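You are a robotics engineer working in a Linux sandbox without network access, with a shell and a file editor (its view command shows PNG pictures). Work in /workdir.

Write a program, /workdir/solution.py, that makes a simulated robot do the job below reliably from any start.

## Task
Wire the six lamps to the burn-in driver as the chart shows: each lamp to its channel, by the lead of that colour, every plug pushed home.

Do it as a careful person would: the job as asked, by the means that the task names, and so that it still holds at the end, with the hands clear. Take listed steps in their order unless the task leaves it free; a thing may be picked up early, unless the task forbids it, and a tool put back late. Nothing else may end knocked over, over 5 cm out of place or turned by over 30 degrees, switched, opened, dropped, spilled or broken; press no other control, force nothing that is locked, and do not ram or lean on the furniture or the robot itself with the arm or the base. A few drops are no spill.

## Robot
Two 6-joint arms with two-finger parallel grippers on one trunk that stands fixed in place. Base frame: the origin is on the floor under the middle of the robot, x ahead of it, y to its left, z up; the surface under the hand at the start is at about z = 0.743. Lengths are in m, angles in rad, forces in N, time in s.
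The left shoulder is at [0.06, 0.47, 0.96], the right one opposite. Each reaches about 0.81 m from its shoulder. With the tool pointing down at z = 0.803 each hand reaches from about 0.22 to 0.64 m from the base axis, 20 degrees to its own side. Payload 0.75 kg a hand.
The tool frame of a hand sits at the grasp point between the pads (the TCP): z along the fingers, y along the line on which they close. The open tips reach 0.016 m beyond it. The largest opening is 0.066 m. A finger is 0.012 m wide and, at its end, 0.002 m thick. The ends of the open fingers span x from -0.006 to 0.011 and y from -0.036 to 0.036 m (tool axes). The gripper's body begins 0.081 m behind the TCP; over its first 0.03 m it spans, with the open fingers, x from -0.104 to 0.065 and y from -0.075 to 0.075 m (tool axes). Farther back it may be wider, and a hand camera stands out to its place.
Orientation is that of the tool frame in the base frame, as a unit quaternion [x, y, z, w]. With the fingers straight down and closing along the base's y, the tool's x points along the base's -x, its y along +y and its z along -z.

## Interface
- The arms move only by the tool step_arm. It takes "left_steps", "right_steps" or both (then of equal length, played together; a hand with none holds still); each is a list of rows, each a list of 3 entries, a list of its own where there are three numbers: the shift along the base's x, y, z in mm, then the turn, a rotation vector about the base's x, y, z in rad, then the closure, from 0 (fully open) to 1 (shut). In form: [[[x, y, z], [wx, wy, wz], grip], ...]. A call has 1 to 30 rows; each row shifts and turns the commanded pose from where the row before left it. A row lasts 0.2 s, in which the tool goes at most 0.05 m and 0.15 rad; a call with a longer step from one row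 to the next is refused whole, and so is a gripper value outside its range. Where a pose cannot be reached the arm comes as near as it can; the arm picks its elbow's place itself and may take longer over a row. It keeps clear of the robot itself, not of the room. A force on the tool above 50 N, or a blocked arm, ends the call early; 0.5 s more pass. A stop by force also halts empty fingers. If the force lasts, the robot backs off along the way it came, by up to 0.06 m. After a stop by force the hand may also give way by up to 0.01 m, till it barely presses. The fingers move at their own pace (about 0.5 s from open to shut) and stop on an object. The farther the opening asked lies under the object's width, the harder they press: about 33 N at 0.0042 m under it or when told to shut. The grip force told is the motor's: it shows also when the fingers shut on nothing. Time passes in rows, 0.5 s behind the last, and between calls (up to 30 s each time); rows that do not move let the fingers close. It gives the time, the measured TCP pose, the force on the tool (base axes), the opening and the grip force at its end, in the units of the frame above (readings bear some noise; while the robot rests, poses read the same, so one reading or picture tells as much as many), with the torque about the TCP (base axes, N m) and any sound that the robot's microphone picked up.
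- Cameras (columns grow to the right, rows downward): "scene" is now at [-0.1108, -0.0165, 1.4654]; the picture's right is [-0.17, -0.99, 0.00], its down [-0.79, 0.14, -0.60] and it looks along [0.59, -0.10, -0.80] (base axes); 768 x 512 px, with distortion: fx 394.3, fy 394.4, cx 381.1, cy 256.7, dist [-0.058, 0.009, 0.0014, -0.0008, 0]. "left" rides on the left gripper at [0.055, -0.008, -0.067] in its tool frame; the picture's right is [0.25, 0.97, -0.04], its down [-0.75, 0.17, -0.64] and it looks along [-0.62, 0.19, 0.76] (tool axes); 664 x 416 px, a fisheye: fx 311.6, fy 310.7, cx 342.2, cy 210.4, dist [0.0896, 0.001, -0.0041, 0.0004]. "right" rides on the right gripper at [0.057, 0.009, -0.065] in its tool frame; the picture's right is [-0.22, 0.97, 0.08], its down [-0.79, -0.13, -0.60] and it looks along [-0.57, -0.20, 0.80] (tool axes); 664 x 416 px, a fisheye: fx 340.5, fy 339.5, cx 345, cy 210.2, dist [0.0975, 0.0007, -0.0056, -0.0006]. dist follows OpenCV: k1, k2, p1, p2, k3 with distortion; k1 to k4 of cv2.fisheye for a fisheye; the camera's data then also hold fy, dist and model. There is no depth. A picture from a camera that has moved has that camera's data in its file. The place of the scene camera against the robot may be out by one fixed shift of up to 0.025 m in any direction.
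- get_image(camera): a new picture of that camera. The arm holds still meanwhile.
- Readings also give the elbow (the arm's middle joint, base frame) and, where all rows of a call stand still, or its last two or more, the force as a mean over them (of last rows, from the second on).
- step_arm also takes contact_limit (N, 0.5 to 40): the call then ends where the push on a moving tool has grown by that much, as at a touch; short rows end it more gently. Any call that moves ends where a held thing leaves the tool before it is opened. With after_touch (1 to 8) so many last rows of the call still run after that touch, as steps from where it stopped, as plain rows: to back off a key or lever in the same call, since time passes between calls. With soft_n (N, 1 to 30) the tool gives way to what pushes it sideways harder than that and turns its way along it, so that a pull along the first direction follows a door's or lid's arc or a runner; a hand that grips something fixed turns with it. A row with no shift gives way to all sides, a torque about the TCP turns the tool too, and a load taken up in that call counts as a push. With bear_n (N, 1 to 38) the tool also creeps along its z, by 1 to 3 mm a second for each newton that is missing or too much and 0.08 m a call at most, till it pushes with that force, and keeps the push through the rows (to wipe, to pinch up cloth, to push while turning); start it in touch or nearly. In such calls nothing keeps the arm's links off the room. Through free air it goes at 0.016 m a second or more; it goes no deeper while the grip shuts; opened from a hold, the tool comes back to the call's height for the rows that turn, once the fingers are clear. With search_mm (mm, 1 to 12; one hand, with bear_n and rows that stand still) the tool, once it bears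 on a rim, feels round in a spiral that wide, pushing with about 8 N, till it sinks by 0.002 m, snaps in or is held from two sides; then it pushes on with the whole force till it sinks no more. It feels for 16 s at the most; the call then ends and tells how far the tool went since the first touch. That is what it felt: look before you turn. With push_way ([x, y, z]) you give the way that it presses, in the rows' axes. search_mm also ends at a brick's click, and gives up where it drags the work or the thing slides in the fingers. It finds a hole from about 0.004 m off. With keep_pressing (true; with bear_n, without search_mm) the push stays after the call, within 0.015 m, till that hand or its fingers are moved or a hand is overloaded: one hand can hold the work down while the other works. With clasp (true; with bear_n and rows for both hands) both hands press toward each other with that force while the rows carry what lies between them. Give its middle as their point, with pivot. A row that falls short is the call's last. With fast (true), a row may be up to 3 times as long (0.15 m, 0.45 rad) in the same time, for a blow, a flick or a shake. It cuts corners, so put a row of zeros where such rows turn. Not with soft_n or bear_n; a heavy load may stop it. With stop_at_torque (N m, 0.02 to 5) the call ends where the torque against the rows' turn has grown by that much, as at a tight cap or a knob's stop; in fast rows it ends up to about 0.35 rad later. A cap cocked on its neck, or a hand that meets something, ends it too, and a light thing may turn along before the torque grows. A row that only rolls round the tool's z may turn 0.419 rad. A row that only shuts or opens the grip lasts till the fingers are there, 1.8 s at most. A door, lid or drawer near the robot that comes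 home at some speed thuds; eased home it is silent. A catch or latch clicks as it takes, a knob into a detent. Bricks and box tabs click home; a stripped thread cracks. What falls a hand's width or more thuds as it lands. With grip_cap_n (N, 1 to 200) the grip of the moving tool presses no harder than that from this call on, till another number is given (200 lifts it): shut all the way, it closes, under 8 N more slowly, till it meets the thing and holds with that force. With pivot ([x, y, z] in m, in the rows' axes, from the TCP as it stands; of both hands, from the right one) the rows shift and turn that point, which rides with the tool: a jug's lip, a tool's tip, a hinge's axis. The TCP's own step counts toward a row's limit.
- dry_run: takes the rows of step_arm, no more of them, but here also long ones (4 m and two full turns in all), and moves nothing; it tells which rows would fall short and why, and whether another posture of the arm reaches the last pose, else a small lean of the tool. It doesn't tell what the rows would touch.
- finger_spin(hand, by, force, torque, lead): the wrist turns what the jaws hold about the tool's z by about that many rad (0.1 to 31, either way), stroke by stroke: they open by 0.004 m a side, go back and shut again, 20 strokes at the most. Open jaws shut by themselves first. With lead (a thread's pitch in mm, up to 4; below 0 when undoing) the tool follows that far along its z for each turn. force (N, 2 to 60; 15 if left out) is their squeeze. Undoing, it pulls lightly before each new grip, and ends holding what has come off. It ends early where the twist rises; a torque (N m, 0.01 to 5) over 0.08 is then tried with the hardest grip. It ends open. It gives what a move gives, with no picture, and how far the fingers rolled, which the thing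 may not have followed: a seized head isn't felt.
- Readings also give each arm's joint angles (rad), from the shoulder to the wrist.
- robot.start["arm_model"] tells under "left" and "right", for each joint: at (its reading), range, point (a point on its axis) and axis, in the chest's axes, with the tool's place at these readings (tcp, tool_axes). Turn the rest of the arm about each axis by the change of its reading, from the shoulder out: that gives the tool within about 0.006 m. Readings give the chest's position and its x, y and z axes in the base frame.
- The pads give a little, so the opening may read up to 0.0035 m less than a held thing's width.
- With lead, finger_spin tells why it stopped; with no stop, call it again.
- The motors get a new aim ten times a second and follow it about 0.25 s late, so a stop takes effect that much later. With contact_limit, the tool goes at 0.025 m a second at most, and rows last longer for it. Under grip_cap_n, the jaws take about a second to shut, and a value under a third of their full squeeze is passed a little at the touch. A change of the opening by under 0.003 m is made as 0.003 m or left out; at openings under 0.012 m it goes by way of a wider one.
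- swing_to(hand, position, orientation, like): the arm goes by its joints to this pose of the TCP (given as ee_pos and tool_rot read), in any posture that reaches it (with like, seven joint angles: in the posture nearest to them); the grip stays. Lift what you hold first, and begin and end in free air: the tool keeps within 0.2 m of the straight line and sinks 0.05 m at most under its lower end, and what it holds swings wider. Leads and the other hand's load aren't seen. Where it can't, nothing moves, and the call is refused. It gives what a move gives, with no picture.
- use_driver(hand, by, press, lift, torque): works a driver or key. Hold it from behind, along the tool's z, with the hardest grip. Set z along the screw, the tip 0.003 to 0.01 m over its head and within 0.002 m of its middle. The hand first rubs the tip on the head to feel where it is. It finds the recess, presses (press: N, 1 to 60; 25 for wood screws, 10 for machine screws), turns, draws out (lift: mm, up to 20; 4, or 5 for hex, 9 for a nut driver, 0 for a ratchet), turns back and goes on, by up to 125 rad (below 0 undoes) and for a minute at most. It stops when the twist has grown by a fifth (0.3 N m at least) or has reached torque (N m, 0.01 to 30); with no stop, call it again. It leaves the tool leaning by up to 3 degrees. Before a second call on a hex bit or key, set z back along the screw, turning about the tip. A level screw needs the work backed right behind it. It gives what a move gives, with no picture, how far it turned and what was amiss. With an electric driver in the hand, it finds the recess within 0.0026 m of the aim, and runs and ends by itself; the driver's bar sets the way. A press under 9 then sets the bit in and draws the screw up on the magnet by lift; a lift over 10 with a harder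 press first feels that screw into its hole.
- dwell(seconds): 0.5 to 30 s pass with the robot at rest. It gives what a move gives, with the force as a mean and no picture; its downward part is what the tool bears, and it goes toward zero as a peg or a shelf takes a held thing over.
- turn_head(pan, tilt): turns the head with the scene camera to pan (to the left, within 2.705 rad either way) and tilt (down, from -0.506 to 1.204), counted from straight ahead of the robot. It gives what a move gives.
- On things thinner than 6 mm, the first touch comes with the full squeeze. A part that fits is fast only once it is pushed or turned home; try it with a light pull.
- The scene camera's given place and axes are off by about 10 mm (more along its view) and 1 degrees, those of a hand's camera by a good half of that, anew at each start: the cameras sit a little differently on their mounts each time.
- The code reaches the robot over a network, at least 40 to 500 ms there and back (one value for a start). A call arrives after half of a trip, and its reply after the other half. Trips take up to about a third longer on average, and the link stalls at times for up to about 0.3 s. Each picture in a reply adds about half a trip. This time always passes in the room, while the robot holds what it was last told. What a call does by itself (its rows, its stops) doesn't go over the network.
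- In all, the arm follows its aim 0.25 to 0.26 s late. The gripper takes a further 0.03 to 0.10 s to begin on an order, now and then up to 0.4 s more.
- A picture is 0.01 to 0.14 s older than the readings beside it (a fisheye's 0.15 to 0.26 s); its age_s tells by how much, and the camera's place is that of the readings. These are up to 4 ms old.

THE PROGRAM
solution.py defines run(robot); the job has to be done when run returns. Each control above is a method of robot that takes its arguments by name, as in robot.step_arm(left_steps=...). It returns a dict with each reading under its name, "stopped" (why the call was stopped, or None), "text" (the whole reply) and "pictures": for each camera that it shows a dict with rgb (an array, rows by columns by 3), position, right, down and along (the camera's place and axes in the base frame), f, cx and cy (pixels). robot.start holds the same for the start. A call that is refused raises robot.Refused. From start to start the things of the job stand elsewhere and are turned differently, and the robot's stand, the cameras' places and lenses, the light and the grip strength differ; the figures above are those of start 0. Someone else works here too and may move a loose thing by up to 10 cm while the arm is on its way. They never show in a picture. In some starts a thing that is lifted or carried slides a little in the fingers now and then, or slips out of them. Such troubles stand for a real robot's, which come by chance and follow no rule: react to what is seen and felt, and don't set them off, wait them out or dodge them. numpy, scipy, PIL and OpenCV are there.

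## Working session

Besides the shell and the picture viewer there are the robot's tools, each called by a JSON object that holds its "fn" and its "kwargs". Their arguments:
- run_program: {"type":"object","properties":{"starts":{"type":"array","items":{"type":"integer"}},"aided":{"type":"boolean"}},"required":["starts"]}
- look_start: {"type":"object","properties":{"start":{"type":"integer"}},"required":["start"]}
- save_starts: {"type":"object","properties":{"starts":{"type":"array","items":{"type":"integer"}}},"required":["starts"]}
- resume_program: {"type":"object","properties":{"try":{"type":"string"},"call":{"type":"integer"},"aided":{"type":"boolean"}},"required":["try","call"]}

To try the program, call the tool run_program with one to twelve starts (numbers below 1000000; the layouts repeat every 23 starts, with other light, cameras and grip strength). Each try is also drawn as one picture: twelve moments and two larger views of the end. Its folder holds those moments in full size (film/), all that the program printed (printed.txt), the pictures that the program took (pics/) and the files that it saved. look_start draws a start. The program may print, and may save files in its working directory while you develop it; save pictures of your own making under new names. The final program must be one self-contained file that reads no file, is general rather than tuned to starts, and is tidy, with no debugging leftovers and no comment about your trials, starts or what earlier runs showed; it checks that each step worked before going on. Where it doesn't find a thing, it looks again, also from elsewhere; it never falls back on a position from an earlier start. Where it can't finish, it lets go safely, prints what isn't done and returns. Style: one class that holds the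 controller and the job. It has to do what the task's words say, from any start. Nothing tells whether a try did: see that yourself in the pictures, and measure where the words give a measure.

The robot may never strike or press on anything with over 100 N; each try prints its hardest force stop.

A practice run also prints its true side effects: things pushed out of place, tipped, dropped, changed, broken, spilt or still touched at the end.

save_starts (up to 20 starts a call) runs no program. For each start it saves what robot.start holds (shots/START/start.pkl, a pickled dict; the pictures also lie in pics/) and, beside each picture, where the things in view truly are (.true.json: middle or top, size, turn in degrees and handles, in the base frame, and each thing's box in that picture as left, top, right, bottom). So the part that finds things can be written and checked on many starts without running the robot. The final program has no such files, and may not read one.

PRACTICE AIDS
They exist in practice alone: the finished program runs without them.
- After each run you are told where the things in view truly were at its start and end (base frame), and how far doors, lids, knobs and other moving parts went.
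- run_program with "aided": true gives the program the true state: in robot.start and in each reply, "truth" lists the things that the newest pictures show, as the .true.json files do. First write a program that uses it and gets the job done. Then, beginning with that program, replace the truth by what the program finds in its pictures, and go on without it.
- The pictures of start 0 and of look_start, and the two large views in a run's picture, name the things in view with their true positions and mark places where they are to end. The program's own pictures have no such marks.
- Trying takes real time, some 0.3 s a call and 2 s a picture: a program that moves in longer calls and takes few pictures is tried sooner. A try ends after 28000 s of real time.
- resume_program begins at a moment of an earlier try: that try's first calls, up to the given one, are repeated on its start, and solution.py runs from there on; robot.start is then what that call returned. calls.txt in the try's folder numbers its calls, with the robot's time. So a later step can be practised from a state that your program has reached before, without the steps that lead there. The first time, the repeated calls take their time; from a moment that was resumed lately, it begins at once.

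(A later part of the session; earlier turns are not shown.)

```bash
cd /workdir && cat src/p0_head.py src/p7_job.py
```

```text
"""Wires six lamps to the burn-in driver as the chart shows.

All work is done in the rig frame: its origin lies on the bench under the middle of the driver's front, x runs into
the sockets, y to the left and z up. The parts' shapes are given at their nominal size; their true size is measured.
"""
from types import SimpleNamespace

import cv2
import numpy as np
from scipy.ndimage import gaussian_filter1d
from scipy.optimize import linear_sum_assignment
from scipy.spatial import KDTree
from scipy.spatial.transform import Rotation

HANDS = {"left": 1, "right": -1}

# The rig: a lamp box, the driver and a lamp box, with their fronts in one plane.
SOCKETS = dict(zip("ABC123456DEF", (0.35, 0.275, 0.2, 0.1, 0.06, 0.02, -0.02, -0.06, -0.1, -0.2, -0.275, -0.35)))
SOCKET_HEIGHT, FOOT = 0.043, 0.0045
BOXES = ((0.1645, 0.3855, 0.075, 1), (-0.128, 0.128, 0.094, -1), (-0.3855, -0.1645, 0.075, 1))  # y, y, top, shade

# A finger in the tool frame, y counted from its pad: the wedge of its end, and the bulk behind that.
FINGER_END = np.array([[8.66, 0, 16], [-1.24, 0, 16], [8.66, 1.8, 16], [-1.24, 1.8, 16],
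                       [-15.74, 3.9, -25], [17, 3.9, -25], [17, 19.4, -25], [-12, 19.4, -25]]) / 1000
FINGER_BULK = np.array([[x, y, z] for y, z, xs in ((3.9, -25, (-16, 17)), (22, -25, (-16, 17)), (48, -42, (-22, 22)),
                                                   (8.6, -75, (-33, 27)), (52, -75, (-33, 27))) for x in xs]) / 1000
CORNERS = np.mgrid[-1:2, -1:2, -1:2].reshape(3, -1).T
HAND_BODY = CORNERS * [0.085, 0.075, 0.015] + [-0.02, 0, -0.096]
CAMERA_BODY = CORNERS * [0.022, 0.022, 0.013] + [0, 0, -0.013]  # in the camera's frame
DECK_FRONT, DECK_TOP = 0.16, 0.845  # the robot's own deck in the base frame, with some room
GAP = 0.022  # the opening with which the fingers go round a plug
PINCH = np.array([0.0037, 0, 0.0135])  # where the middle of a held plug should be
FRICTION = np.array([2.7, 17.0, 6.5, 3.0, 4.0, 5.0]) / 1000  # how far each joint trails its command
STIFFNESS = np.array([140, 250, 320, 90, 200, 40])  # of each joint's motor, in N m per rad
USUAL_POSTURE = np.array([0.6, 0.5, 1.6, 0, 0.8, 0.4])
JOINT_LOW, JOINT_HIGH = [-2.9, -1.7, 0.6, -2.0, 0.2, -2.9], [2.9, 1.17, 3.0, 2.0, 2.1, 2.9]  # of postures to work in
ARM_PLAY = np.diag([0.0012] * 3 + [0.005] * 3 + [0]) ** 2  # what the calibration leaves of a hand camera's error
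READING_NOISE = np.repeat([0.00005, 0.0012], 3)

# A plug in its own frame: x runs from the middle of the body to the pin.
PLUG_HALF = np.array([0.01376, 0.00626, 0.00626])
PIN_TIP, BOOT_END, PLUG_HEIGHT, CABLE_HEIGHT = 0.0232, -0.0255, 0.006, 0.002
CABLE_STEP = 0.008
LEAD_LENGTH = 0.49
BLOOM = 0.6  # pixels by which a plug looks wider than it is
COLOURS = {"red": (0.62, 0.195, 0.185), "orange": (0.54, 0.305, 0.155), "yellow": (0.475, 0.40, 0.125),
           "green": (0.205, 0.495, 0.30), "blue": (0.17, 0.28, 0.55), "white": (0.333, 0.333, 0.333)}
MAP_CORNER, MAP_STEP, MAP_SIZE = np.array([0, 0.62]), 0.0015, (850, 310)  # the bench as seen from above

# The hand's x, z and lean for a row of views of the bench: the usual one, and two for a closer look.
LOOKOUTS = ((-0.25, 0.17, -0.36), (-0.16, 0.13, -0.15), (-0.3, 0.14, -0.55))


class Wiring:
    """The controller and the job."""

    def __init__(self, robot):
        self.robot = robot
        self.arms = [SimpleNamespace(name=name, side=side, index=index, chain=make_chain(robot.start, name), grip=0.0,
                                     lead=np.zeros(6), sightings=[], fix=np.eye(4), parked=False)
                     for index, (name, side) in enumerate(HANDS.items())]
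        self.expected = np.r_[0, 0, 0, 0, 1.0, np.zeros(48)]
        self.numbers = self.expected.copy()
        self.chart = {}  # socket: colour
        self.home = set()  # the sockets that have their plug
        self.hanging = {}  # socket: a plug that is in it, but not home
        self.unsure = set()  # the sockets that have to be looked at
        self.snapped = False
        self.views = []  # of the bench as it is now
        self.failures = []  # jobs that went wrong
        self.spots = []  # where leads were put down: colour, place
        self.take_readings(robot.start)

    # ------------------------------------------------------------ where the hands are

    @property
    def size(self):
        return self.numbers[4]

    def take_readings(self, reply):
        self.stopped = reply.get("stopped")
        self.snapped |= "snap" in str(reply.get("heard"))
        if "pop" in str(reply.get("heard")):
            self.unsure |= self.home
        for arm in self.arms:
            told = pose(reply[arm.name + "_ee_pos"], Rotation.from_quat(reply[arm.name + "_tool_rot"]).as_rotvec())
            rough = np.array(reply[arm.name + "_joint angles"])[JOINTS]
            arm.joints = solve(lambda joints: to_six(inv(told) @ forward(arm.chain, joints)) / READING_NOISE,
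                               rough, np.full(6, 0.0006), rough, rounds=1, soft=1e3)[0]
            arm.opening = reply[arm.name + "_opening"]
            arm.force = np.linalg.norm(reply[arm.name + "_contact_force"])

    def true_pose(self, arm, joints, part=np.eye(4), numbers=None):
        """Where the tool, or a part on it, truly is in the rig frame at these joint readings.

        The numbers are the rig's place, turn and size, and for each arm the joints' offsets, their sag under the
        hand's weight, their errors of scale, and the twist of the hand on the wrist.
        """
        numbers = self.numbers if numbers is None else numbers
        offset, sag, gain, twist = np.split(numbers[..., 5 + 24 * arm.index:29 + 24 * arm.index], 4, -1)
        bent = joints + offset + sag * gravity_levers(arm.chain, joints) + gain * np.sin(joints - USUAL_POSTURE)
        return inv(yawed(numbers[..., :3], numbers[..., 3])) @ forward(arm.chain, bent) @ from_six(twist) @ part

    def from_base(self, points):
        return carry(inv(yawed(self.numbers[:3], self.numbers[3])), np.array(points, float))

    def to_base(self, points):
        return carry(yawed(self.numbers[:3], self.numbers[3]), np.array(points, float))

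    def socket(self, name):
        return sized(np.array([[0, SOCKETS[name], SOCKET_HEIGHT]]), self.size)[0]

    def seat(self, name):
        """The pose of a plug that is home in a socket."""
        return pose(self.socket(name) - [PLUG_HALF[0] * self.size, 0, 0])

    def tool(self, arm):
        return arm.fix @ self.true_pose(arm, arm.joints)

    def stance(self, arm, tool=None):
        """The stance for a pose of the tool; by default the present one."""
        tool = self.tool(arm) if tool is None else tool
        yaw, roll, pitch = Rotation.from_matrix(tool[:3, :3]).as_euler("ZXY")
        yaw = wrapped(yaw + 0.9 * arm.side) - 0.9 * arm.side
        return np.r_[carry(tool, PINCH[None])[0], yaw, roll, wrapped(np.pi - pitch)]

    def posture(self, arm, stance, near=None):
        """Joint readings for a stance, or None if it is out of reach."""
        if near is None:
            ahead, aside, _ = self.to_base([stance[:3]])[0] - arm.chain.points[0]
            waist = -arm.side * np.arctan2(aside, ahead)
            near = [waist, 0.6, 1.6, 0, 0.9, wrapped(waist + arm.side * (stance[3] + self.numbers[3]))]
        return inverse(lambda joints: arm.fix @ self.true_pose(arm, joints), stance_pose(stance), near)

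    def can_take(self, arm, tool):
        """Whether the arm has a sound posture for this pose of the tool."""
        joints = self.posture(arm, self.stance(arm, tool))
        if joints is None or meets_deck(carry(forward(arm.chain, joints), arm.points)):
            return False
        return np.all((JOINT_LOW < wrapped(joints)) & (wrapped(joints) < JOINT_HIGH))

    def stretch(self, arm, tools):
        """How far the wrist is from the shoulder, for a stack of tool poses."""
        wrist = carry(inv(arm.chain.tool), arm.chain.points[4:5])
        return np.linalg.norm(self.to_base(carry(tools, wrist))[..., 0, :] - arm.chain.points[1], axis=-1)

    def has_room(self, arm, tools):
        """For a stack of tool poses: whether the hand keeps off the rig, its plugs, the bench and the robot's deck."""
        points = carry(tools, arm.points)
        x, y, z = np.moveaxis(points, -1, 0)
        hits = (x > -0.006) & (z < np.where(np.abs(y) < 0.14, 0.105, 0.145)) | (x > 0.1) | (np.abs(y) > 0.56)
        hits |= (z < 0.008) & (arm.points[:, 2] < -0.02)
        for name in self.home:
            hits |= (x > -0.052) & (z < 0.056) & (np.abs(y - self.socket(name)[1]) < 0.018)
        return ~hits.any(-1) & ~meets_deck(self.to_base(points))

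    # ------------------------------------------------------------ moving

    def command(self, arm, aims, rest):
        """Takes the motors' aim through these joint angles. Tells whether that ran without a stop."""
        rows = []
        for aim in aims:
            before, after = forward(arm.chain, np.array([arm.aim, aim]))
            shift, turn = (after - before)[:3, 3] * 1000, to_six(after @ inv(before))[3:]
            parts = int(max(np.linalg.norm(shift) / 49, np.linalg.norm(turn) / 0.148)) + 1
            rows += [[(shift / parts).tolist(), (turn / parts).tolist(), arm.grip]] * parts
            arm.aim = aim
        rows += [[[0, 0, 0], [0, 0, 0], arm.grip]] * rest
        for first in range(0, len(rows), 30):
            self.take_readings(self.robot.step_arm(**{arm.name + "_steps": rows[first:first + 30]}))
            if self.stopped:
                arm.aim, arm.lead = arm.joints, np.zeros(6)
                return False
        return True

    def drive(self, arm, path, rest):
        """Plays a path of joint readings. Each joint is commanded ahead by what its friction holds back."""
        arm.aim, last, aims = arm.joints + arm.lead, arm.joints, []
        for joints in path:
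            arm.lead = np.clip(arm.lead + FRICTION * (joints - last) / 0.0006, -FRICTION, FRICTION)
            aims.append(joints + arm.lead)
            last = joints
        return self.command(arm, aims, rest)

    def move(self, arm, *stances, pace=0.04):
        """Goes through the stances on straight lines, by pace a row. Tells whether that ran without a stop."""
        here, joints, path = self.stance(arm), arm.joints, []
        for stance in stances:
            change = np.array(stance, float) - here
            end = self.posture(arm, stance)
            if end is not None:
                wrist_turn = arm.side * (wrapped(end[5]) - joints[5])
                change[3] = wrist_turn + wrapped(change[3] - wrist_turn)
            length = max(np.linalg.norm(change[:3]), 0.28 * np.linalg.norm(change[3:]))
            count = int(max(1.57 * length / pace, np.sqrt(length / 0.002))) + 1
            for share in np.sin(np.arange(1, count + 1) / count * np.pi / 2) ** 2:
                found = self.posture(arm, here + share * change, joints)
                if found is not None:
                    joints = np.clip(found, arm.chain.limits[:, 0] + 0.025, arm.chain.limits[:, 1] - 0.025)
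                    path.append(joints)
            here = here + change
        arm.parked = False
        return self.drive(arm, path, rest=1 if pace > 0.02 else 2)

    def travel(self, arm, stance, *further):
        """Goes up, across and down to a stance, as low as the hand has room, with the other arm out of the way."""
        self.park(self.arms[1 - arm.index])
        here = self.stance(arm)
        for height in (0.068, 0.1, 0.13, 0.16, 0.19):
            route = [raised(end, max(height - end[2], 0)) for end in (here, stance)]
            if self.has_room(arm, stance_pose(np.linspace(*route, 20)))[1:-1].all():
                break
        return self.move(arm, *route, stance, *further)

    def settle(self, arm, stance, within):
        """Goes the last bit to a stance, and corrects it. Tells whether the hand came about that near."""
        for slack in (1, 1.2, 1.4, 1.6):
            if not self.move(arm, stance, pace=0.01):
                return False
            if np.linalg.norm((self.stance(arm) - stance)[:3]) < slack * within:
                return True
        return False

    def press(self, arm, stance, force, point):
        """Aims at a stance with the motors wound up so that this point of the tool pushes straight along x."""
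        joints = self.posture(arm, stance, arm.joints)
        behind = self.posture(arm, stance - [0.001, 0, 0, 0, 0, 0], arm.joints)
        if joints is None or behind is None:
            return False
        depths = self.true_pose(arm, joints + np.vstack([np.zeros(6), 1e-5 * np.eye(6)]), pose(point))[:, 0, 3]
        arm.lead = FRICTION * np.clip((joints - behind) / 0.0002, -1, 1) * np.clip(force / 4, -1, 1)
        aim = joints + arm.lead + force * (depths[1:] - depths[0]) / 1e-5 / STIFFNESS
        return self.command(arm, np.linspace(arm.aim, aim, 5)[1:], rest=2)

    def set_opening(self, arm, opening):
        arm.grip = closure(opening)
        self.drive(arm, [], rest=2)

    def park(self, arm):
        if not arm.parked:
            arm.grip = 0.0
            self.move(arm, np.r_[self.from_base([[0.27, 0.4 * arm.side, 1.02]])[0], -self.numbers[3], 0, 0])
            arm.parked = True

    # ------------------------------------------------------------ looking

    def picture(self, arm):
        view = make_view(self.robot.get_image(camera=arm.name)["pictures"][arm.name])
        view.opening = arm.opening
        return view

    def look(self, arm, spans=(0.008, 0.02), learn=True):
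        """A picture of a hand camera with its pose in the rig frame. Where the rig shows, that corrects the arm."""
        view = self.picture(arm)
        view.hidden = cover(view, inv(arm.mount), fingers(arm.opening), 4)
        modelled = self.true_pose(arm, arm.joints, arm.mount)
        view.sighting = next(filter(None, (locate_camera(view, modelled, self.size, span) for span in spans)), None)
        arm.fix = np.eye(4)
        if view.sighting:
            weight = inv(view.sighting.doubt + ARM_PLAY)
            if learn:
                arm.sightings.append((arm.joints, view.sighting.camera, view.sighting.size, np.linalg.cholesky(weight).T))
                self.calibrate()
                modelled = self.true_pose(arm, arm.joints, arm.mount)
            error = np.r_[to_six(inv(modelled) @ view.sighting.camera), view.sighting.size - self.size]
            arm.fix = modelled @ from_six(ARM_PLAY @ weight @ error) @ inv(modelled)
        view.camera = arm.fix @ modelled
        return view

    def calibrate(self):
        """Fits the rig's place and the arms' errors to all sightings of the rig."""
        records = [(arm, *map(np.array, zip(*arm.sightings))) for arm in self.arms if arm.sightings]

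        def residuals(stack):
            errors = [weights @ np.dstack([to_six(inv(seen) @ self.true_pose(arm, joints, arm.mount, stack[:, None])),
                                           stack[:, 4:5] - sizes])[..., None] for arm, joints, seen, sizes, weights in records]
            return np.hstack([error.reshape(len(stack), -1) for error in errors])

        arm_spread = np.r_[0.02, 0.02, 0.02, 0.05, 0.04, 0.05, [0.04] * 6, [0.012] * 6, [0.003] * 3, [0.015] * 3]
        spread = np.r_[0.03, 0.03, 0.015, 0.02, 0.02, arm_spread, arm_spread]
        self.numbers = solve(residuals, self.numbers, spread, self.expected, soft=3.0)[0]

    def survey_rig(self):
        """Finds the rig and reads the chart with the scene camera, the arms out of its way."""
        for arm in self.arms:
            self.park(arm)
        for pan, tilt in ((0.1, 0.8), (0.4, 0.8), (-0.2, 0.8), (0.1, 0.6), (0.1, 1.0)):
            self.take_readings(self.robot.turn_head(pan=pan, tilt=tilt))
            view = make_view(self.robot.get_image(camera="scene")["pictures"]["scene"])
            score, rig = find_rig(view, 0.743)
            if score > 0.6:
                self.expected[:5] = self.numbers[:5] = rig
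                self.chart = read_chart(view, inv(yawed(rig[:3], rig[3])) @ view.told)
                if self.chart:
                    return True
        return False

    def learn_arm(self, arm):
        """Finds the camera's place on the hand, then the arm's errors and the camera's white from views of the rig."""
        def at(base_y, x, z, yaw, roll, lean):
            y = np.clip(self.from_base([[0.45, base_y * arm.side, 0.8]])[0, 1], -0.3, 0.3)
            return [x, y, z, yaw * arm.side, roll * arm.side, lean]

        self.park(self.arms[1 - arm.index])
        mounts = []
        for stance in (at(0.2, -0.24, 0.18, 0, 0, -0.1), at(0.3, -0.26, 0.16, 0, 0, -0.4), at(0.1, -0.2, 0.2, 0, 0, 0.2)):
            self.move(arm, stance)
            views = []
            for opening in (0.016, 0.038, 0.066):
                self.set_opening(arm, opening)
                views.append(self.picture(arm))
            mounts.append(fit_mount(views, inv(forward(arm.chain, arm.joints)) @ views[-1].told))
            self.note("mount", round(mounts[-1][1], 2))
            if mounts[-1][1] > 0.4:
                break
        arm.mount, _ = max(mounts, key=lambda mount: mount[1])
        arm.points = hand_points(arm.mount)
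        views = []
        for stance in (at(0.17, -0.14, 0.13, 0, 0, 0.35), at(0.28, -0.1, 0.08, 0, 0, 0.3),
                       at(0.05, -0.085, 0.07, 0, -0.3, 0.45), at(0.1, -0.16, 0.07, -0.9, 0, 0.45),
                       at(0.2, -0.2, 0.09, 0.6, 0, 0.3), at(0.12, -0.11, 0.1, 0, 0, 0.4),
                       at(0.24, -0.13, 0.1, -0.4, 0, 0.4), at(0.33, -0.12, 0.09, 0.3, 0, 0.4)):
            if len(arm.sightings) < 5:
                self.move(arm, stance)
                views.append(self.look(arm, spans=(0.021, 0.05) if arm.sightings else (0.05,)))
        arm.white = find_white(views, self.size)
        self.note("sightings", [v.sighting and v.sighting.marks for v in views])
        return len(arm.sightings) >= 3
```

```bash
cd /workdir && cat src/p2_geom.py src/p3_rig.py src/p4_arm.py
```

```text
# ---------------------------------------------------------------- poses, cameras and fitting

def pose(shift=(0, 0, 0), turn=(0, 0, 0)):
    """Homogeneous matrices from shifts and rotation vectors."""
    shift, turn = np.broadcast_arrays(np.asarray(shift, float), np.asarray(turn, float))
    out = np.zeros(shift.shape[:-1] + (4, 4))
    out[..., :3, :3] = Rotation.from_rotvec(turn.reshape(-1, 3).copy()).as_matrix().reshape(shift.shape + (3,))
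    out[..., :3, 3] = shift
    out[..., 3, 3] = 1
    return out


def from_six(six):
    return pose(six[..., :3], six[..., 3:6])


def to_six(matrix):
    turn = Rotation.from_matrix(matrix[..., :3, :3].reshape(-1, 3, 3)).as_rotvec()
    return np.concatenate([matrix[..., :3, 3], turn.reshape(matrix.shape[:-2] + (3,))], -1)


def inv(matrix):
    return np.linalg.inv(matrix)


def carry(matrix, points):
    """Points (n x 3) through one pose or a stack of poses."""
    return points @ np.swapaxes(matrix[..., :3, :3], -1, -2) + matrix[..., None, :3, 3]


def unit(vectors):
    return vectors / (np.linalg.norm(vectors, axis=-1, keepdims=True) + 1e-12)


def make_view(picture):
    """A picture with its lens, and the camera's pose in the base frame as the robot tells it."""
    axes = Rotation.from_matrix(np.array([picture["right"], picture["down"], picture["along"]], float).T)
    rgb = np.asarray(picture["rgb"], np.float32)
    return SimpleNamespace(rgb=rgb, grey=cv2.GaussianBlur(rgb.mean(2), (0, 0), 0.6),
                           focal=np.array([picture["f"], picture.get("fy", picture["f"])], float),
                           centre=np.array([picture["cx"], picture["cy"]], float),
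                           dist=np.r_[picture.get("dist", []), np.zeros(5)], fisheye=picture.get("model") == "fisheye",
                           told=pose(picture["position"], axes.as_rotvec()), slopes=None)


def project(view, points):
    """Pixels of points given in the camera's frame."""
    k = view.dist
    if view.fisheye:
        radius = np.hypot(points[..., 0], points[..., 1]) + 1e-12
        angle = np.minimum(np.arctan2(radius, points[..., 2]), 1.5)
        sq = angle * angle
        flat = points[..., :2] * (angle * (1 + sq * (k[0] + sq * (k[1] + sq * (k[2] + sq * k[3])))) / radius)[..., None]
    else:
        x, y = (np.clip(points[..., i] / np.maximum(points[..., 2], 1e-3), -2, 2) for i in (0, 1))
        sq = x * x + y * y
        gain = 1 + sq * (k[0] + sq * (k[1] + sq * k[4]))
        flat = np.stack([x * gain + 2 * k[2] * x * y + k[3] * (sq + 2 * x * x),
                         y * gain + 2 * k[3] * x * y + k[2] * (sq + 2 * y * y)], -1)
    return flat * view.focal + view.centre


def in_picture(view, pixels, margin=3):
    return np.all((pixels >= margin) & (pixels <= np.array(view.grey.shape[::-1]) - 1 - margin), -1)


def sample(image, pixels):
    """Interpolated values of an image; zero outside it."""
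    grid = np.asarray(pixels, np.float32).reshape(-1, pixels.shape[-2], 2)
    return cv2.remap(image, grid, None, cv2.INTER_LINEAR).reshape(pixels.shape[:-1] + image.shape[2:])


def plane_pixels(view, camera, corner, right, down, size):
    """Pixels of a grid of size (columns, rows) that lies in a plane."""
    columns, rows = np.meshgrid(np.arange(size[0]), np.arange(size[1]))
    points = np.asarray(corner) + columns[..., None] * np.asarray(right) + rows[..., None] * np.asarray(down)
    return project(view, carry(inv(camera), points))


def slopes(image, blur, faint):
    """For each pixel, the way in which the image rises: of length one, or less where the rise is faint."""
    smooth = cv2.GaussianBlur(image, (0, 0), blur)
    slope = np.dstack([cv2.Sobel(smooth, cv2.CV_32F, 1, 0), cv2.Sobel(smooth, cv2.CV_32F, 0, 1)])
    return slope / np.sqrt(np.sum(slope ** 2, -1, keepdims=True) + faint ** 2)


def find_edges(image, pixels, normals, reach):
    """Along each normal: the offset and the steepness of the rise in the image nearest to the pixel."""
    steps = np.arange(-reach - 1.5, reach + 1.6, 0.5)
    line = pixels[:, None] + steps[:, None] * normals[:, None]
    aside = (normals[:, ::-1] * [1, -1])[:, None]
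    profile = (sample(image, line - aside) + sample(image, line) + sample(image, line + aside)) / 3
    slope = 2 * gaussian_filter1d(profile, 1.0, axis=1, order=1, mode="nearest")
    crest = (slope >= np.roll(slope, 1, 1)) & (slope >= np.roll(slope, -1, 1)) & (np.abs(steps) <= reach)
    best = np.clip(np.argmax(slope * crest * np.exp(-(steps / reach) ** 2), 1), 1, len(steps) - 2)
    each = np.arange(len(pixels))
    before, top, after = (slope[each, best + i] for i in (-1, 0, 1))
    between = np.clip(0.5 * (before - after) / np.minimum(before - 2 * top + after, -1e-9), -1, 1)
    return steps[best] + 0.5 * between, top * crest[each, best]


def solve(residuals, start, spread, centre=0.0, rounds=3, soft=2.0):
    """Robust Gauss-Newton fit with a Gaussian prior. residuals takes a stack of parameter vectors.

    Returns the parameters, the information that the data gave on them, and the residuals.
    """
    x, spread = np.array(start, float), np.asarray(spread, float)
    probes = np.vstack([np.zeros(len(x)), 1e-6 * np.eye(len(x))])
    for _ in range(rounds):
        values = residuals(x + probes)
        slopes = (values[1:] - values[0]) / 1e-6
        weighted = slopes / (1 + (values[0] / soft) ** 2)
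        information = weighted @ slopes.T
        x -= np.linalg.solve(information + np.diag(spread ** -2), weighted @ values[0] + (x - centre) / spread ** 2)
    return x, information, residuals(x[None])[0]


def silhouette(view, placed, vertices, spacing=3.0):
    """The outline of a convex solid posed in the camera's frame: its own points, their pixels and outward normals."""
    local = carry(placed, vertices)
    ahead = unit(unit(local).mean(0))
    across = np.linalg.svd(ahead[None])[2][1:]
    flat = local @ across.T / np.maximum(local @ ahead, 1e-3)[:, None]
    hull = cv2.convexHull(np.float32(1000 * flat), returnPoints=False)[:, 0]
    corners = vertices[np.r_[hull, hull[0]]]
    run = np.r_[0, np.cumsum(np.linalg.norm(np.diff(project(view, carry(placed, corners)), axis=0), axis=1))]
    at = np.linspace(0, run[-1], max(int(run[-1] / spacing), 8), endpoint=False)
    points = np.stack([np.interp(at, run, column) for column in corners.T], 1)
    pixels = project(view, carry(placed, points))
    normals = unit(np.roll(pixels, -1, 0) - np.roll(pixels, 1, 0))[:, ::-1] * [1, -1]
    return points, pixels, normals * np.sign(np.sum(normals * (pixels - pixels.mean(0))))


def cover(view, placed, solids, grow=0):
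    """A picture that is one where the solids are, and so many pixels round them."""
    mask = np.zeros(view.grey.shape, np.float32)
    for solid in solids:
        outline = [np.int32(np.round(silhouette(view, placed, solid)[1]))]
        cv2.fillPoly(mask, outline, 1)
        if grow:
            cv2.polylines(mask, outline, True, 1, 2 * grow)
    return mask


def edge_errors(view, placed, points, found, normals):
    """How far, across the edges, the points lie in the picture from where the edges were found."""
    return np.sum((project(view, carry(placed, points)) - found) * normals, -1)


# ---------------------------------------------------------------- the rig

def glyph_loops(name):
    return [np.array([corner.split(",") for corner in loop.split()], float) * 1e-4 for loop in GLYPHS[name].split("/")]


def along_line(corners, spacing):
    """Evenly spaced points of a polyline, and the normals to their left."""
    run = np.r_[0, np.cumsum(np.linalg.norm(np.diff(corners, axis=0), axis=1))]
    at = np.arange(spacing / 2, run[-1], spacing)
    before, points, after = (np.stack([np.interp(at + d, run, c) for c in corners.T], 1) for d in (-7e-4, 0, 7e-4))
    straight = np.linalg.norm(after - before, axis=1) > 0.00133
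    return points[straight], (unit(after - before)[:, ::-1] * [-1, 1])[straight]


def rig_outline():
    """Edge points on the rig's front, with normals that point to the lighter side."""
    parts = []
    angles = np.arange(16) * np.pi / 8
    ring = np.stack([np.cos(angles), np.sin(angles)], 1)
    for name, y in SOCKETS.items():
        for loop in glyph_loops(name):
            points, normals = along_line(np.vstack([loop, loop[:1]]), 0.0015)
            parts.append((points + [-y, SOCKET_HEIGHT], normals * (1 if name.isdigit() else -1), "label"))
        parts.append((ring * (0.003 if name.isdigit() else 0.0034) + [-y, SOCKET_HEIGHT], ring, "socket"))
    for low, high, top, shade in BOXES:
        foot, normals = along_line(np.array([[0.005 - high, FOOT], [-0.005 - low, FOOT]]), 0.003)
        parts.append((foot, normals * shade, "foot"))
        if shade < 0:
            points, normals = along_line(np.array([[-low, 0.01], [-low, top], [-high, top], [-high, 0.01]]), 0.005)
            parts.append((points, -normals, "rim"))
    points, normals = (np.vstack([part[i] for part in parts]) @ [[0, -1, 0], [0, 0, 1]] for i in (0, 1))
    return SimpleNamespace(points=points, normals=normals, kinds=np.concatenate([[k] * len(p) for p, _, k in parts]))


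RIG = rig_outline()


def sized(points, size):
    """Points of the rig for a size, or a stack of sizes: each box grows about its own place on the bench."""
    y = points[..., 1:2]
    places = (np.abs(y) > 0.15) * (np.sign(y) * [0, SOCKETS["B"], 0] + [-0.02, 0, 0])
    return places + np.asarray(size)[..., None, None] * (points - places)


def front_pattern(size):
    """The rig's front as a picture of 1 mm pixels, with the rig frame's origin in column 420 and row 115."""
    def fill(shade, *loops):
        loops = [sized(np.c_[np.zeros(len(loop)), loop], size)[:, 1:] for loop in loops]
        cv2.fillPoly(pattern, [np.int32(np.round([420, 115] - 1000 * loop)) for loop in loops], shade)

    pattern = np.full((135, 840), 0.3, np.float32)
    for low, high, top, shade in BOXES:
        fill(1, [[low, FOOT], [high, FOOT], [high, top + 0.013 + 0.02 * (shade < 0)], [low, top + 0.013 + 0.02 * (shade < 0)]])
        fill(max(shade, 0.1), [[low, FOOT], [high, FOOT], [high, top], [low, top]])
    for name, y in SOCKETS.items():
        fill(float(name.isdigit()), *(loop * [-1, 1] + [y, SOCKET_HEIGHT] for loop in glyph_loops(name)))
        if name.isalpha():
            fill(0.1, [[y - 0.018, 0.085], [y + 0.018, 0.085], [y + 0.018, 0.14], [y - 0.018, 0.14]])
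    return pattern


def find_rig(view, bench_height):
    """Rough place, turn and size of the rig, from the light and dark blocks of its front in the scene picture."""
    step = 0.004

    def matches(yaws, sizes, zooms):
        patterns = [(size, zoom, cv2.resize(front_pattern(size), None, fx=zoom / 4, fy=zoom / 4,
                                            interpolation=cv2.INTER_AREA)) for size in sizes for zoom in zooms]
        for yaw in yaws:
            plane = pose([0.57, 0.1, bench_height], [0, 0, yaw])
            flat = sample(view.rgb.min(2), plane_pixels(view, inv(plane) @ view.told, [0, 0.85, 0.26],
                                                        [0, -step, 0], [0, 0, -step], (425, 110)))
            for size, zoom, pattern in patterns:
                _, score, _, (column, row) = cv2.minMaxLoc(cv2.matchTemplate(flat, pattern, cv2.TM_CCOEFF_NORMED))
                foot = [0, 0.85 - (column - 0.5) * step - 0.42 * zoom, 0.26 - (row - 0.5) * step - 0.115 * zoom]
                yield score, yaw, size, zoom, tuple(carry(plane, np.array([foot]))[0])

    _, yaw, _, zoom, _ = max(matches(np.arange(-0.42, 0.43, 0.02), [0.95, 1.05], np.arange(0.8, 1.22, 0.03)))
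    near = np.linspace(-1, 1, 9)
    score, yaw, size, _, foot = max(matches(yaw + 0.03 * near, np.arange(0.86, 1.15, 0.01), zoom + 0.04 * near))
    eye = view.told[:3, 3]
    return score, np.r_[eye + (foot - eye) * (bench_height - eye[2]) / (foot[2] - eye[2]), yaw, size]


def face_edges(view, camera, size):
    """The rig's edge points that this camera should see well: their indices, pixels and normals in the picture."""
    points = sized(RIG.points, size)
    local = carry(inv(camera), points)
    pixels = project(view, local)
    fineness = -camera[0, 3] / np.sum(local ** 2, 1) * view.focal[0] / 1000
    good = in_picture(view, pixels, 6) & (fineness > 0.55) & (sample(view.hidden, pixels) < 0.5)
    ahead = project(view, carry(inv(camera), points + 1e-4 * np.cross(RIG.normals, [1, 0, 0])))
    lighter = project(view, carry(inv(camera), points + 1e-4 * RIG.normals))
    normals = unit(ahead - pixels)[:, ::-1] * [1, -1]
    normals *= np.sign(np.sum(normals * (lighter - pixels), 1))[:, None]
    return np.flatnonzero(good), pixels[good], normals[good]


def search_face(view, camera, size, span):
    """The camera pose within about span of the given one under which the rig's edges fit the picture best."""
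    index, _, _ = face_edges(view, camera, size)
    if len(index) < 30:
        return camera
    points, normals = sized(RIG.points[index], size), RIG.normals[index]
    middle = np.array([0, np.median(points[:, 1]), SOCKET_HEIGHT])
    step = max(0.0008, span / 25)
    margin = int(span / step) + 1
    corner = np.array([0, points[:, 1].max(), points[:, 2].max()])
    cells = np.round((corner - points)[:, 1:] / step).astype(int)
    pattern = np.zeros((cells[:, 1].max() + 1, cells[:, 0].max() + 1, 2), np.float32)
    np.add.at(pattern, (cells[:, 1], cells[:, 0]), -normals[:, 1:])
    grid = (pattern.shape[1] + 2 * margin, pattern.shape[0] + 2 * margin)
    corner += [0, margin * step, margin * step]

    def match(trial):
        flat = sample(view.grey, plane_pixels(view, trial, corner, [0, -step, 0], [0, 0, -step], grid))
        _, score, _, at = cv2.minMaxLoc(cv2.matchTemplate(slopes(flat, 0.9, 30), pattern, cv2.TM_CCORR))
        return score, pose([0, (at[0] - margin) * step, (at[1] - margin) * step]) @ trial

    def varied(depth, roll, yaw):
        return pose(middle, [roll, 0, yaw]) @ pose(depth * unit(camera[:3, 3] - middle) - middle) @ camera

    wide = span > 0.02
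    trials = [match(varied(depth * span, roll, yaw)) for depth in np.linspace(-0.7, 0.7, 7 if wide else 3)
              for roll in (np.linspace(-0.12, 0.12, 9) if wide else [0]) for yaw in ((-0.06, 0, 0.06) if wide else [0])]
    return max(trials, key=lambda trial: trial[0])[1]


def locate_camera(view, guess, size, span):
    """The pose of a hand camera in the rig frame and the rig's size, with their covariance; None if it isn't seen."""
    spread = np.r_[[span / 3] * 3, [1.5 * span] * 3, span / 3]
    x = np.r_[to_six(inv(guess) @ search_face(view, guess, size, span)), 0]
    for reach in (8, 6, 6, 4, 3, 2, 1.5) if span > 0.02 else (4, 3, 2, 1.5):
        index, pixels, normals = face_edges(view, guess @ from_six(x), size + x[6])
        if len(index) < 30:
            return None
        offsets, steepness = find_edges(view.grey, pixels, normals, reach)
        labels = RIG.kinds[index] == "label"
        seen = steepness > np.where(labels, 9, 3)
        points, normals, kinds = RIG.points[index][seen], normals[seen], RIG.kinds[index][seen]
        found = pixels[seen] + offsets[seen, None] * normals
        noise = np.select([kinds == "foot", kinds == "rim"], [0.6, 1.0], 0.3) * reach / 1.5

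        def residuals(xs):
            return edge_errors(view, inv(guess @ from_six(xs)), sized(points, size + xs[:, 6]), found, normals) / noise

        x, information, rest = solve(residuals, x, spread)
    marks = np.sum((kinds == "label") & (np.abs(rest) < 2.5))
    if marks < max(18, 0.65 * labels.sum()):
        return None
    return SimpleNamespace(camera=guess @ from_six(x), size=size + x[6], doubt=inv(information / 4 + np.eye(7)),
                           marks=marks, share=marks / labels.sum())


def find_white(views, size):
    """The colour of the lamp boxes' white fronts in these views."""
    points = sized(np.array([[0, side * y, 0.022] for side in (1, -1) for y in np.linspace(0.18, 0.37, 30)]), size)
    samples = [np.ones((1, 3))]
    for view in views:
        pixels = project(view, carry(inv(view.camera), points))
        samples.append(sample(view.rgb, pixels)[sample(1 - view.hidden, pixels) > 0.9] + 1)
    samples = np.vstack(samples)
    return np.median(samples / samples[:, 1:2], 0)


# ---------------------------------------------------------------- the arms

JOINTS = [0, 1, 3, 4, 5, 6]


def make_chain(start, hand):
    """The joint axes and the tool's pose of one arm in the base frame."""
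    model = start["arm_model"][hand]
    chest = pose(start["chest position"], Rotation.from_matrix(np.array(start["chest axes"], float).T).as_rotvec())
    tool = pose(model["tcp"], Rotation.from_matrix(np.array(model["tool_axes"], float).T).as_rotvec())
    return SimpleNamespace(at=np.array(model["at"])[JOINTS], limits=np.array(model["range"])[JOINTS], tool=chest @ tool,
                           points=carry(chest, np.array(model["point"])[JOINTS]),
                           axes=unit(np.array(model["axis"])[JOINTS]) @ chest[:3, :3].T)


def link_moves(chain, joints):
    """How each link has moved from the chain's reference posture."""
    turns = pose(turn=chain.axes * (joints - chain.at)[..., None])
    turns[..., :3, 3] = chain.points - (turns[..., :3, :3] @ chain.points[..., None])[..., 0]
    for i in range(1, 6):
        turns[..., i, :, :] = turns[..., i - 1, :, :] @ turns[..., i, :, :]
    return turns


def forward(chain, joints):
    return link_moves(chain, joints)[..., 5, :, :] @ chain.tool


def gravity_levers(chain, joints):
    """For each joint, the lever of the hand's weight about it."""
    moves = link_moves(chain, joints)
    points = (moves[..., :3, :3] @ chain.points[..., None])[..., 0] + moves[..., :3, 3]
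    axes = (moves[..., :3, :3] @ chain.axes[..., None])[..., 0]
    return -np.cross(axes, points[..., 5:, :] - points)[..., 2]


def inverse(model, target, joints):
    """Joint angles near the given ones at which model(joints) is the target, or None."""
    joints = np.array(joints, float)
    probes = np.vstack([np.zeros(6), 1e-5 * np.eye(6)])
    for _ in range(40):
        errors = to_six(inv(target) @ model(joints + probes)) * [1, 1, 1, 0.2, 0.2, 0.2]
        if np.abs(errors[0]).max() < 1e-5:
            return joints
        slopes = (errors[1:] - errors[0]) / 1e-5
        step = np.linalg.solve(slopes @ slopes.T + 1e-6 * np.eye(6), slopes @ errors[0])
        joints -= step * min(1, 0.4 / np.abs(step).max())
    return None


def stance_pose(stance):
    """The tool's pose for a stance: the pinch point, the way the plug would point, the hand's roll and its lean."""
    stance = np.asarray(stance, float)
    turn = Rotation.from_euler("ZXY", stance[..., 3:] * [1, 1, -1] + [0, 0, np.pi])
    return pose(stance[..., :3], turn.as_rotvec()) @ pose(-PINCH)


def raised(stance, height):
    return np.asarray(stance, float) + [0, 0, height, 0, 0, 0]


def wrapped(angle):
    return (angle + np.pi) % (2 * np.pi) - np.pi


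def closure(opening):
    return float(np.clip(1 - opening / 0.066, 0, 1))


def fingers(opening, parts=(FINGER_END, FINGER_BULK)):
    return [(part + [0, opening / 2, 0]) * [1, side, 1] for side in (1, -1) for part in parts]


def hand_points(mount):
    """Points all over the hand, with its fingers at the working gap."""
    between = [((part[:, None] + part) / 2)[np.triu_indices(len(part))] for part in fingers(GAP)]
    return np.vstack([*between, HAND_BODY, carry(mount, CAMERA_BODY)])


def meets_deck(points):
    return np.any((points[..., 0] < DECK_FRONT) & (points[..., 2] < DECK_TOP), -1)


def fit_mount(views, told):
    """The camera's pose in the tool frame, from the fingers' outlines at several openings, and the share that fits."""
    def outline(view, mount, above):
        parts = [silhouette(view, inv(mount), end) for end in fingers(view.opening, [FINGER_END])]
        points, pixels, normals = (np.vstack(part) for part in zip(*parts))
        keep = (points[:, 2] > above) & in_picture(view, pixels, 12)
        return points[keep], pixels[keep], normals[keep]

    shifts = np.mgrid[-14:15, -14:15, -22:23:2].reshape(3, -1).T / 1000
    scores = np.zeros(len(shifts))
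    for view in views:
        points, _, normals = outline(view, told, -0.005)
        slope = slopes(view.rgb[..., 1], 2, 20)
        for some in np.array_split(np.arange(len(shifts)), 20):
            rise = np.sum(sample(slope, project(view, carry(inv(told), points) - shifts[some, None])) * normals, -1)
            scores[some] += np.mean(np.maximum(rise, 0) ** 3, 1)
    x = np.r_[shifts[np.argmax(scores)], 0, 0, 0]
    for reach in (8, 5, 3, 2, 2):
        edges = []
        for view in views:
            points, pixels, normals = outline(view, told @ from_six(x), -0.022)
            offsets, steepness = find_edges(cv2.GaussianBlur(view.rgb[..., 1], (0, 0), 0.7), pixels, normals, reach)
            seen = steepness > 4
            edges.append((view, points[seen], (pixels + offsets[:, None] * normals)[seen], normals[seen]))

        def residuals(xs):
            return np.hstack([edge_errors(view, inv(told @ from_six(xs)), *rest) for view, *rest in edges]) * 2 / reach

        x, _, rest = solve(residuals, x, [0.004, 0.004, 0.007, 0.007, 0.007, 0.007], soft=0.7)
    mount = told @ from_six(x)
    return mount, np.sum(np.abs(rest) < 0.7) / sum(len(outline(view, mount, -0.022)[0]) for view in views)
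```

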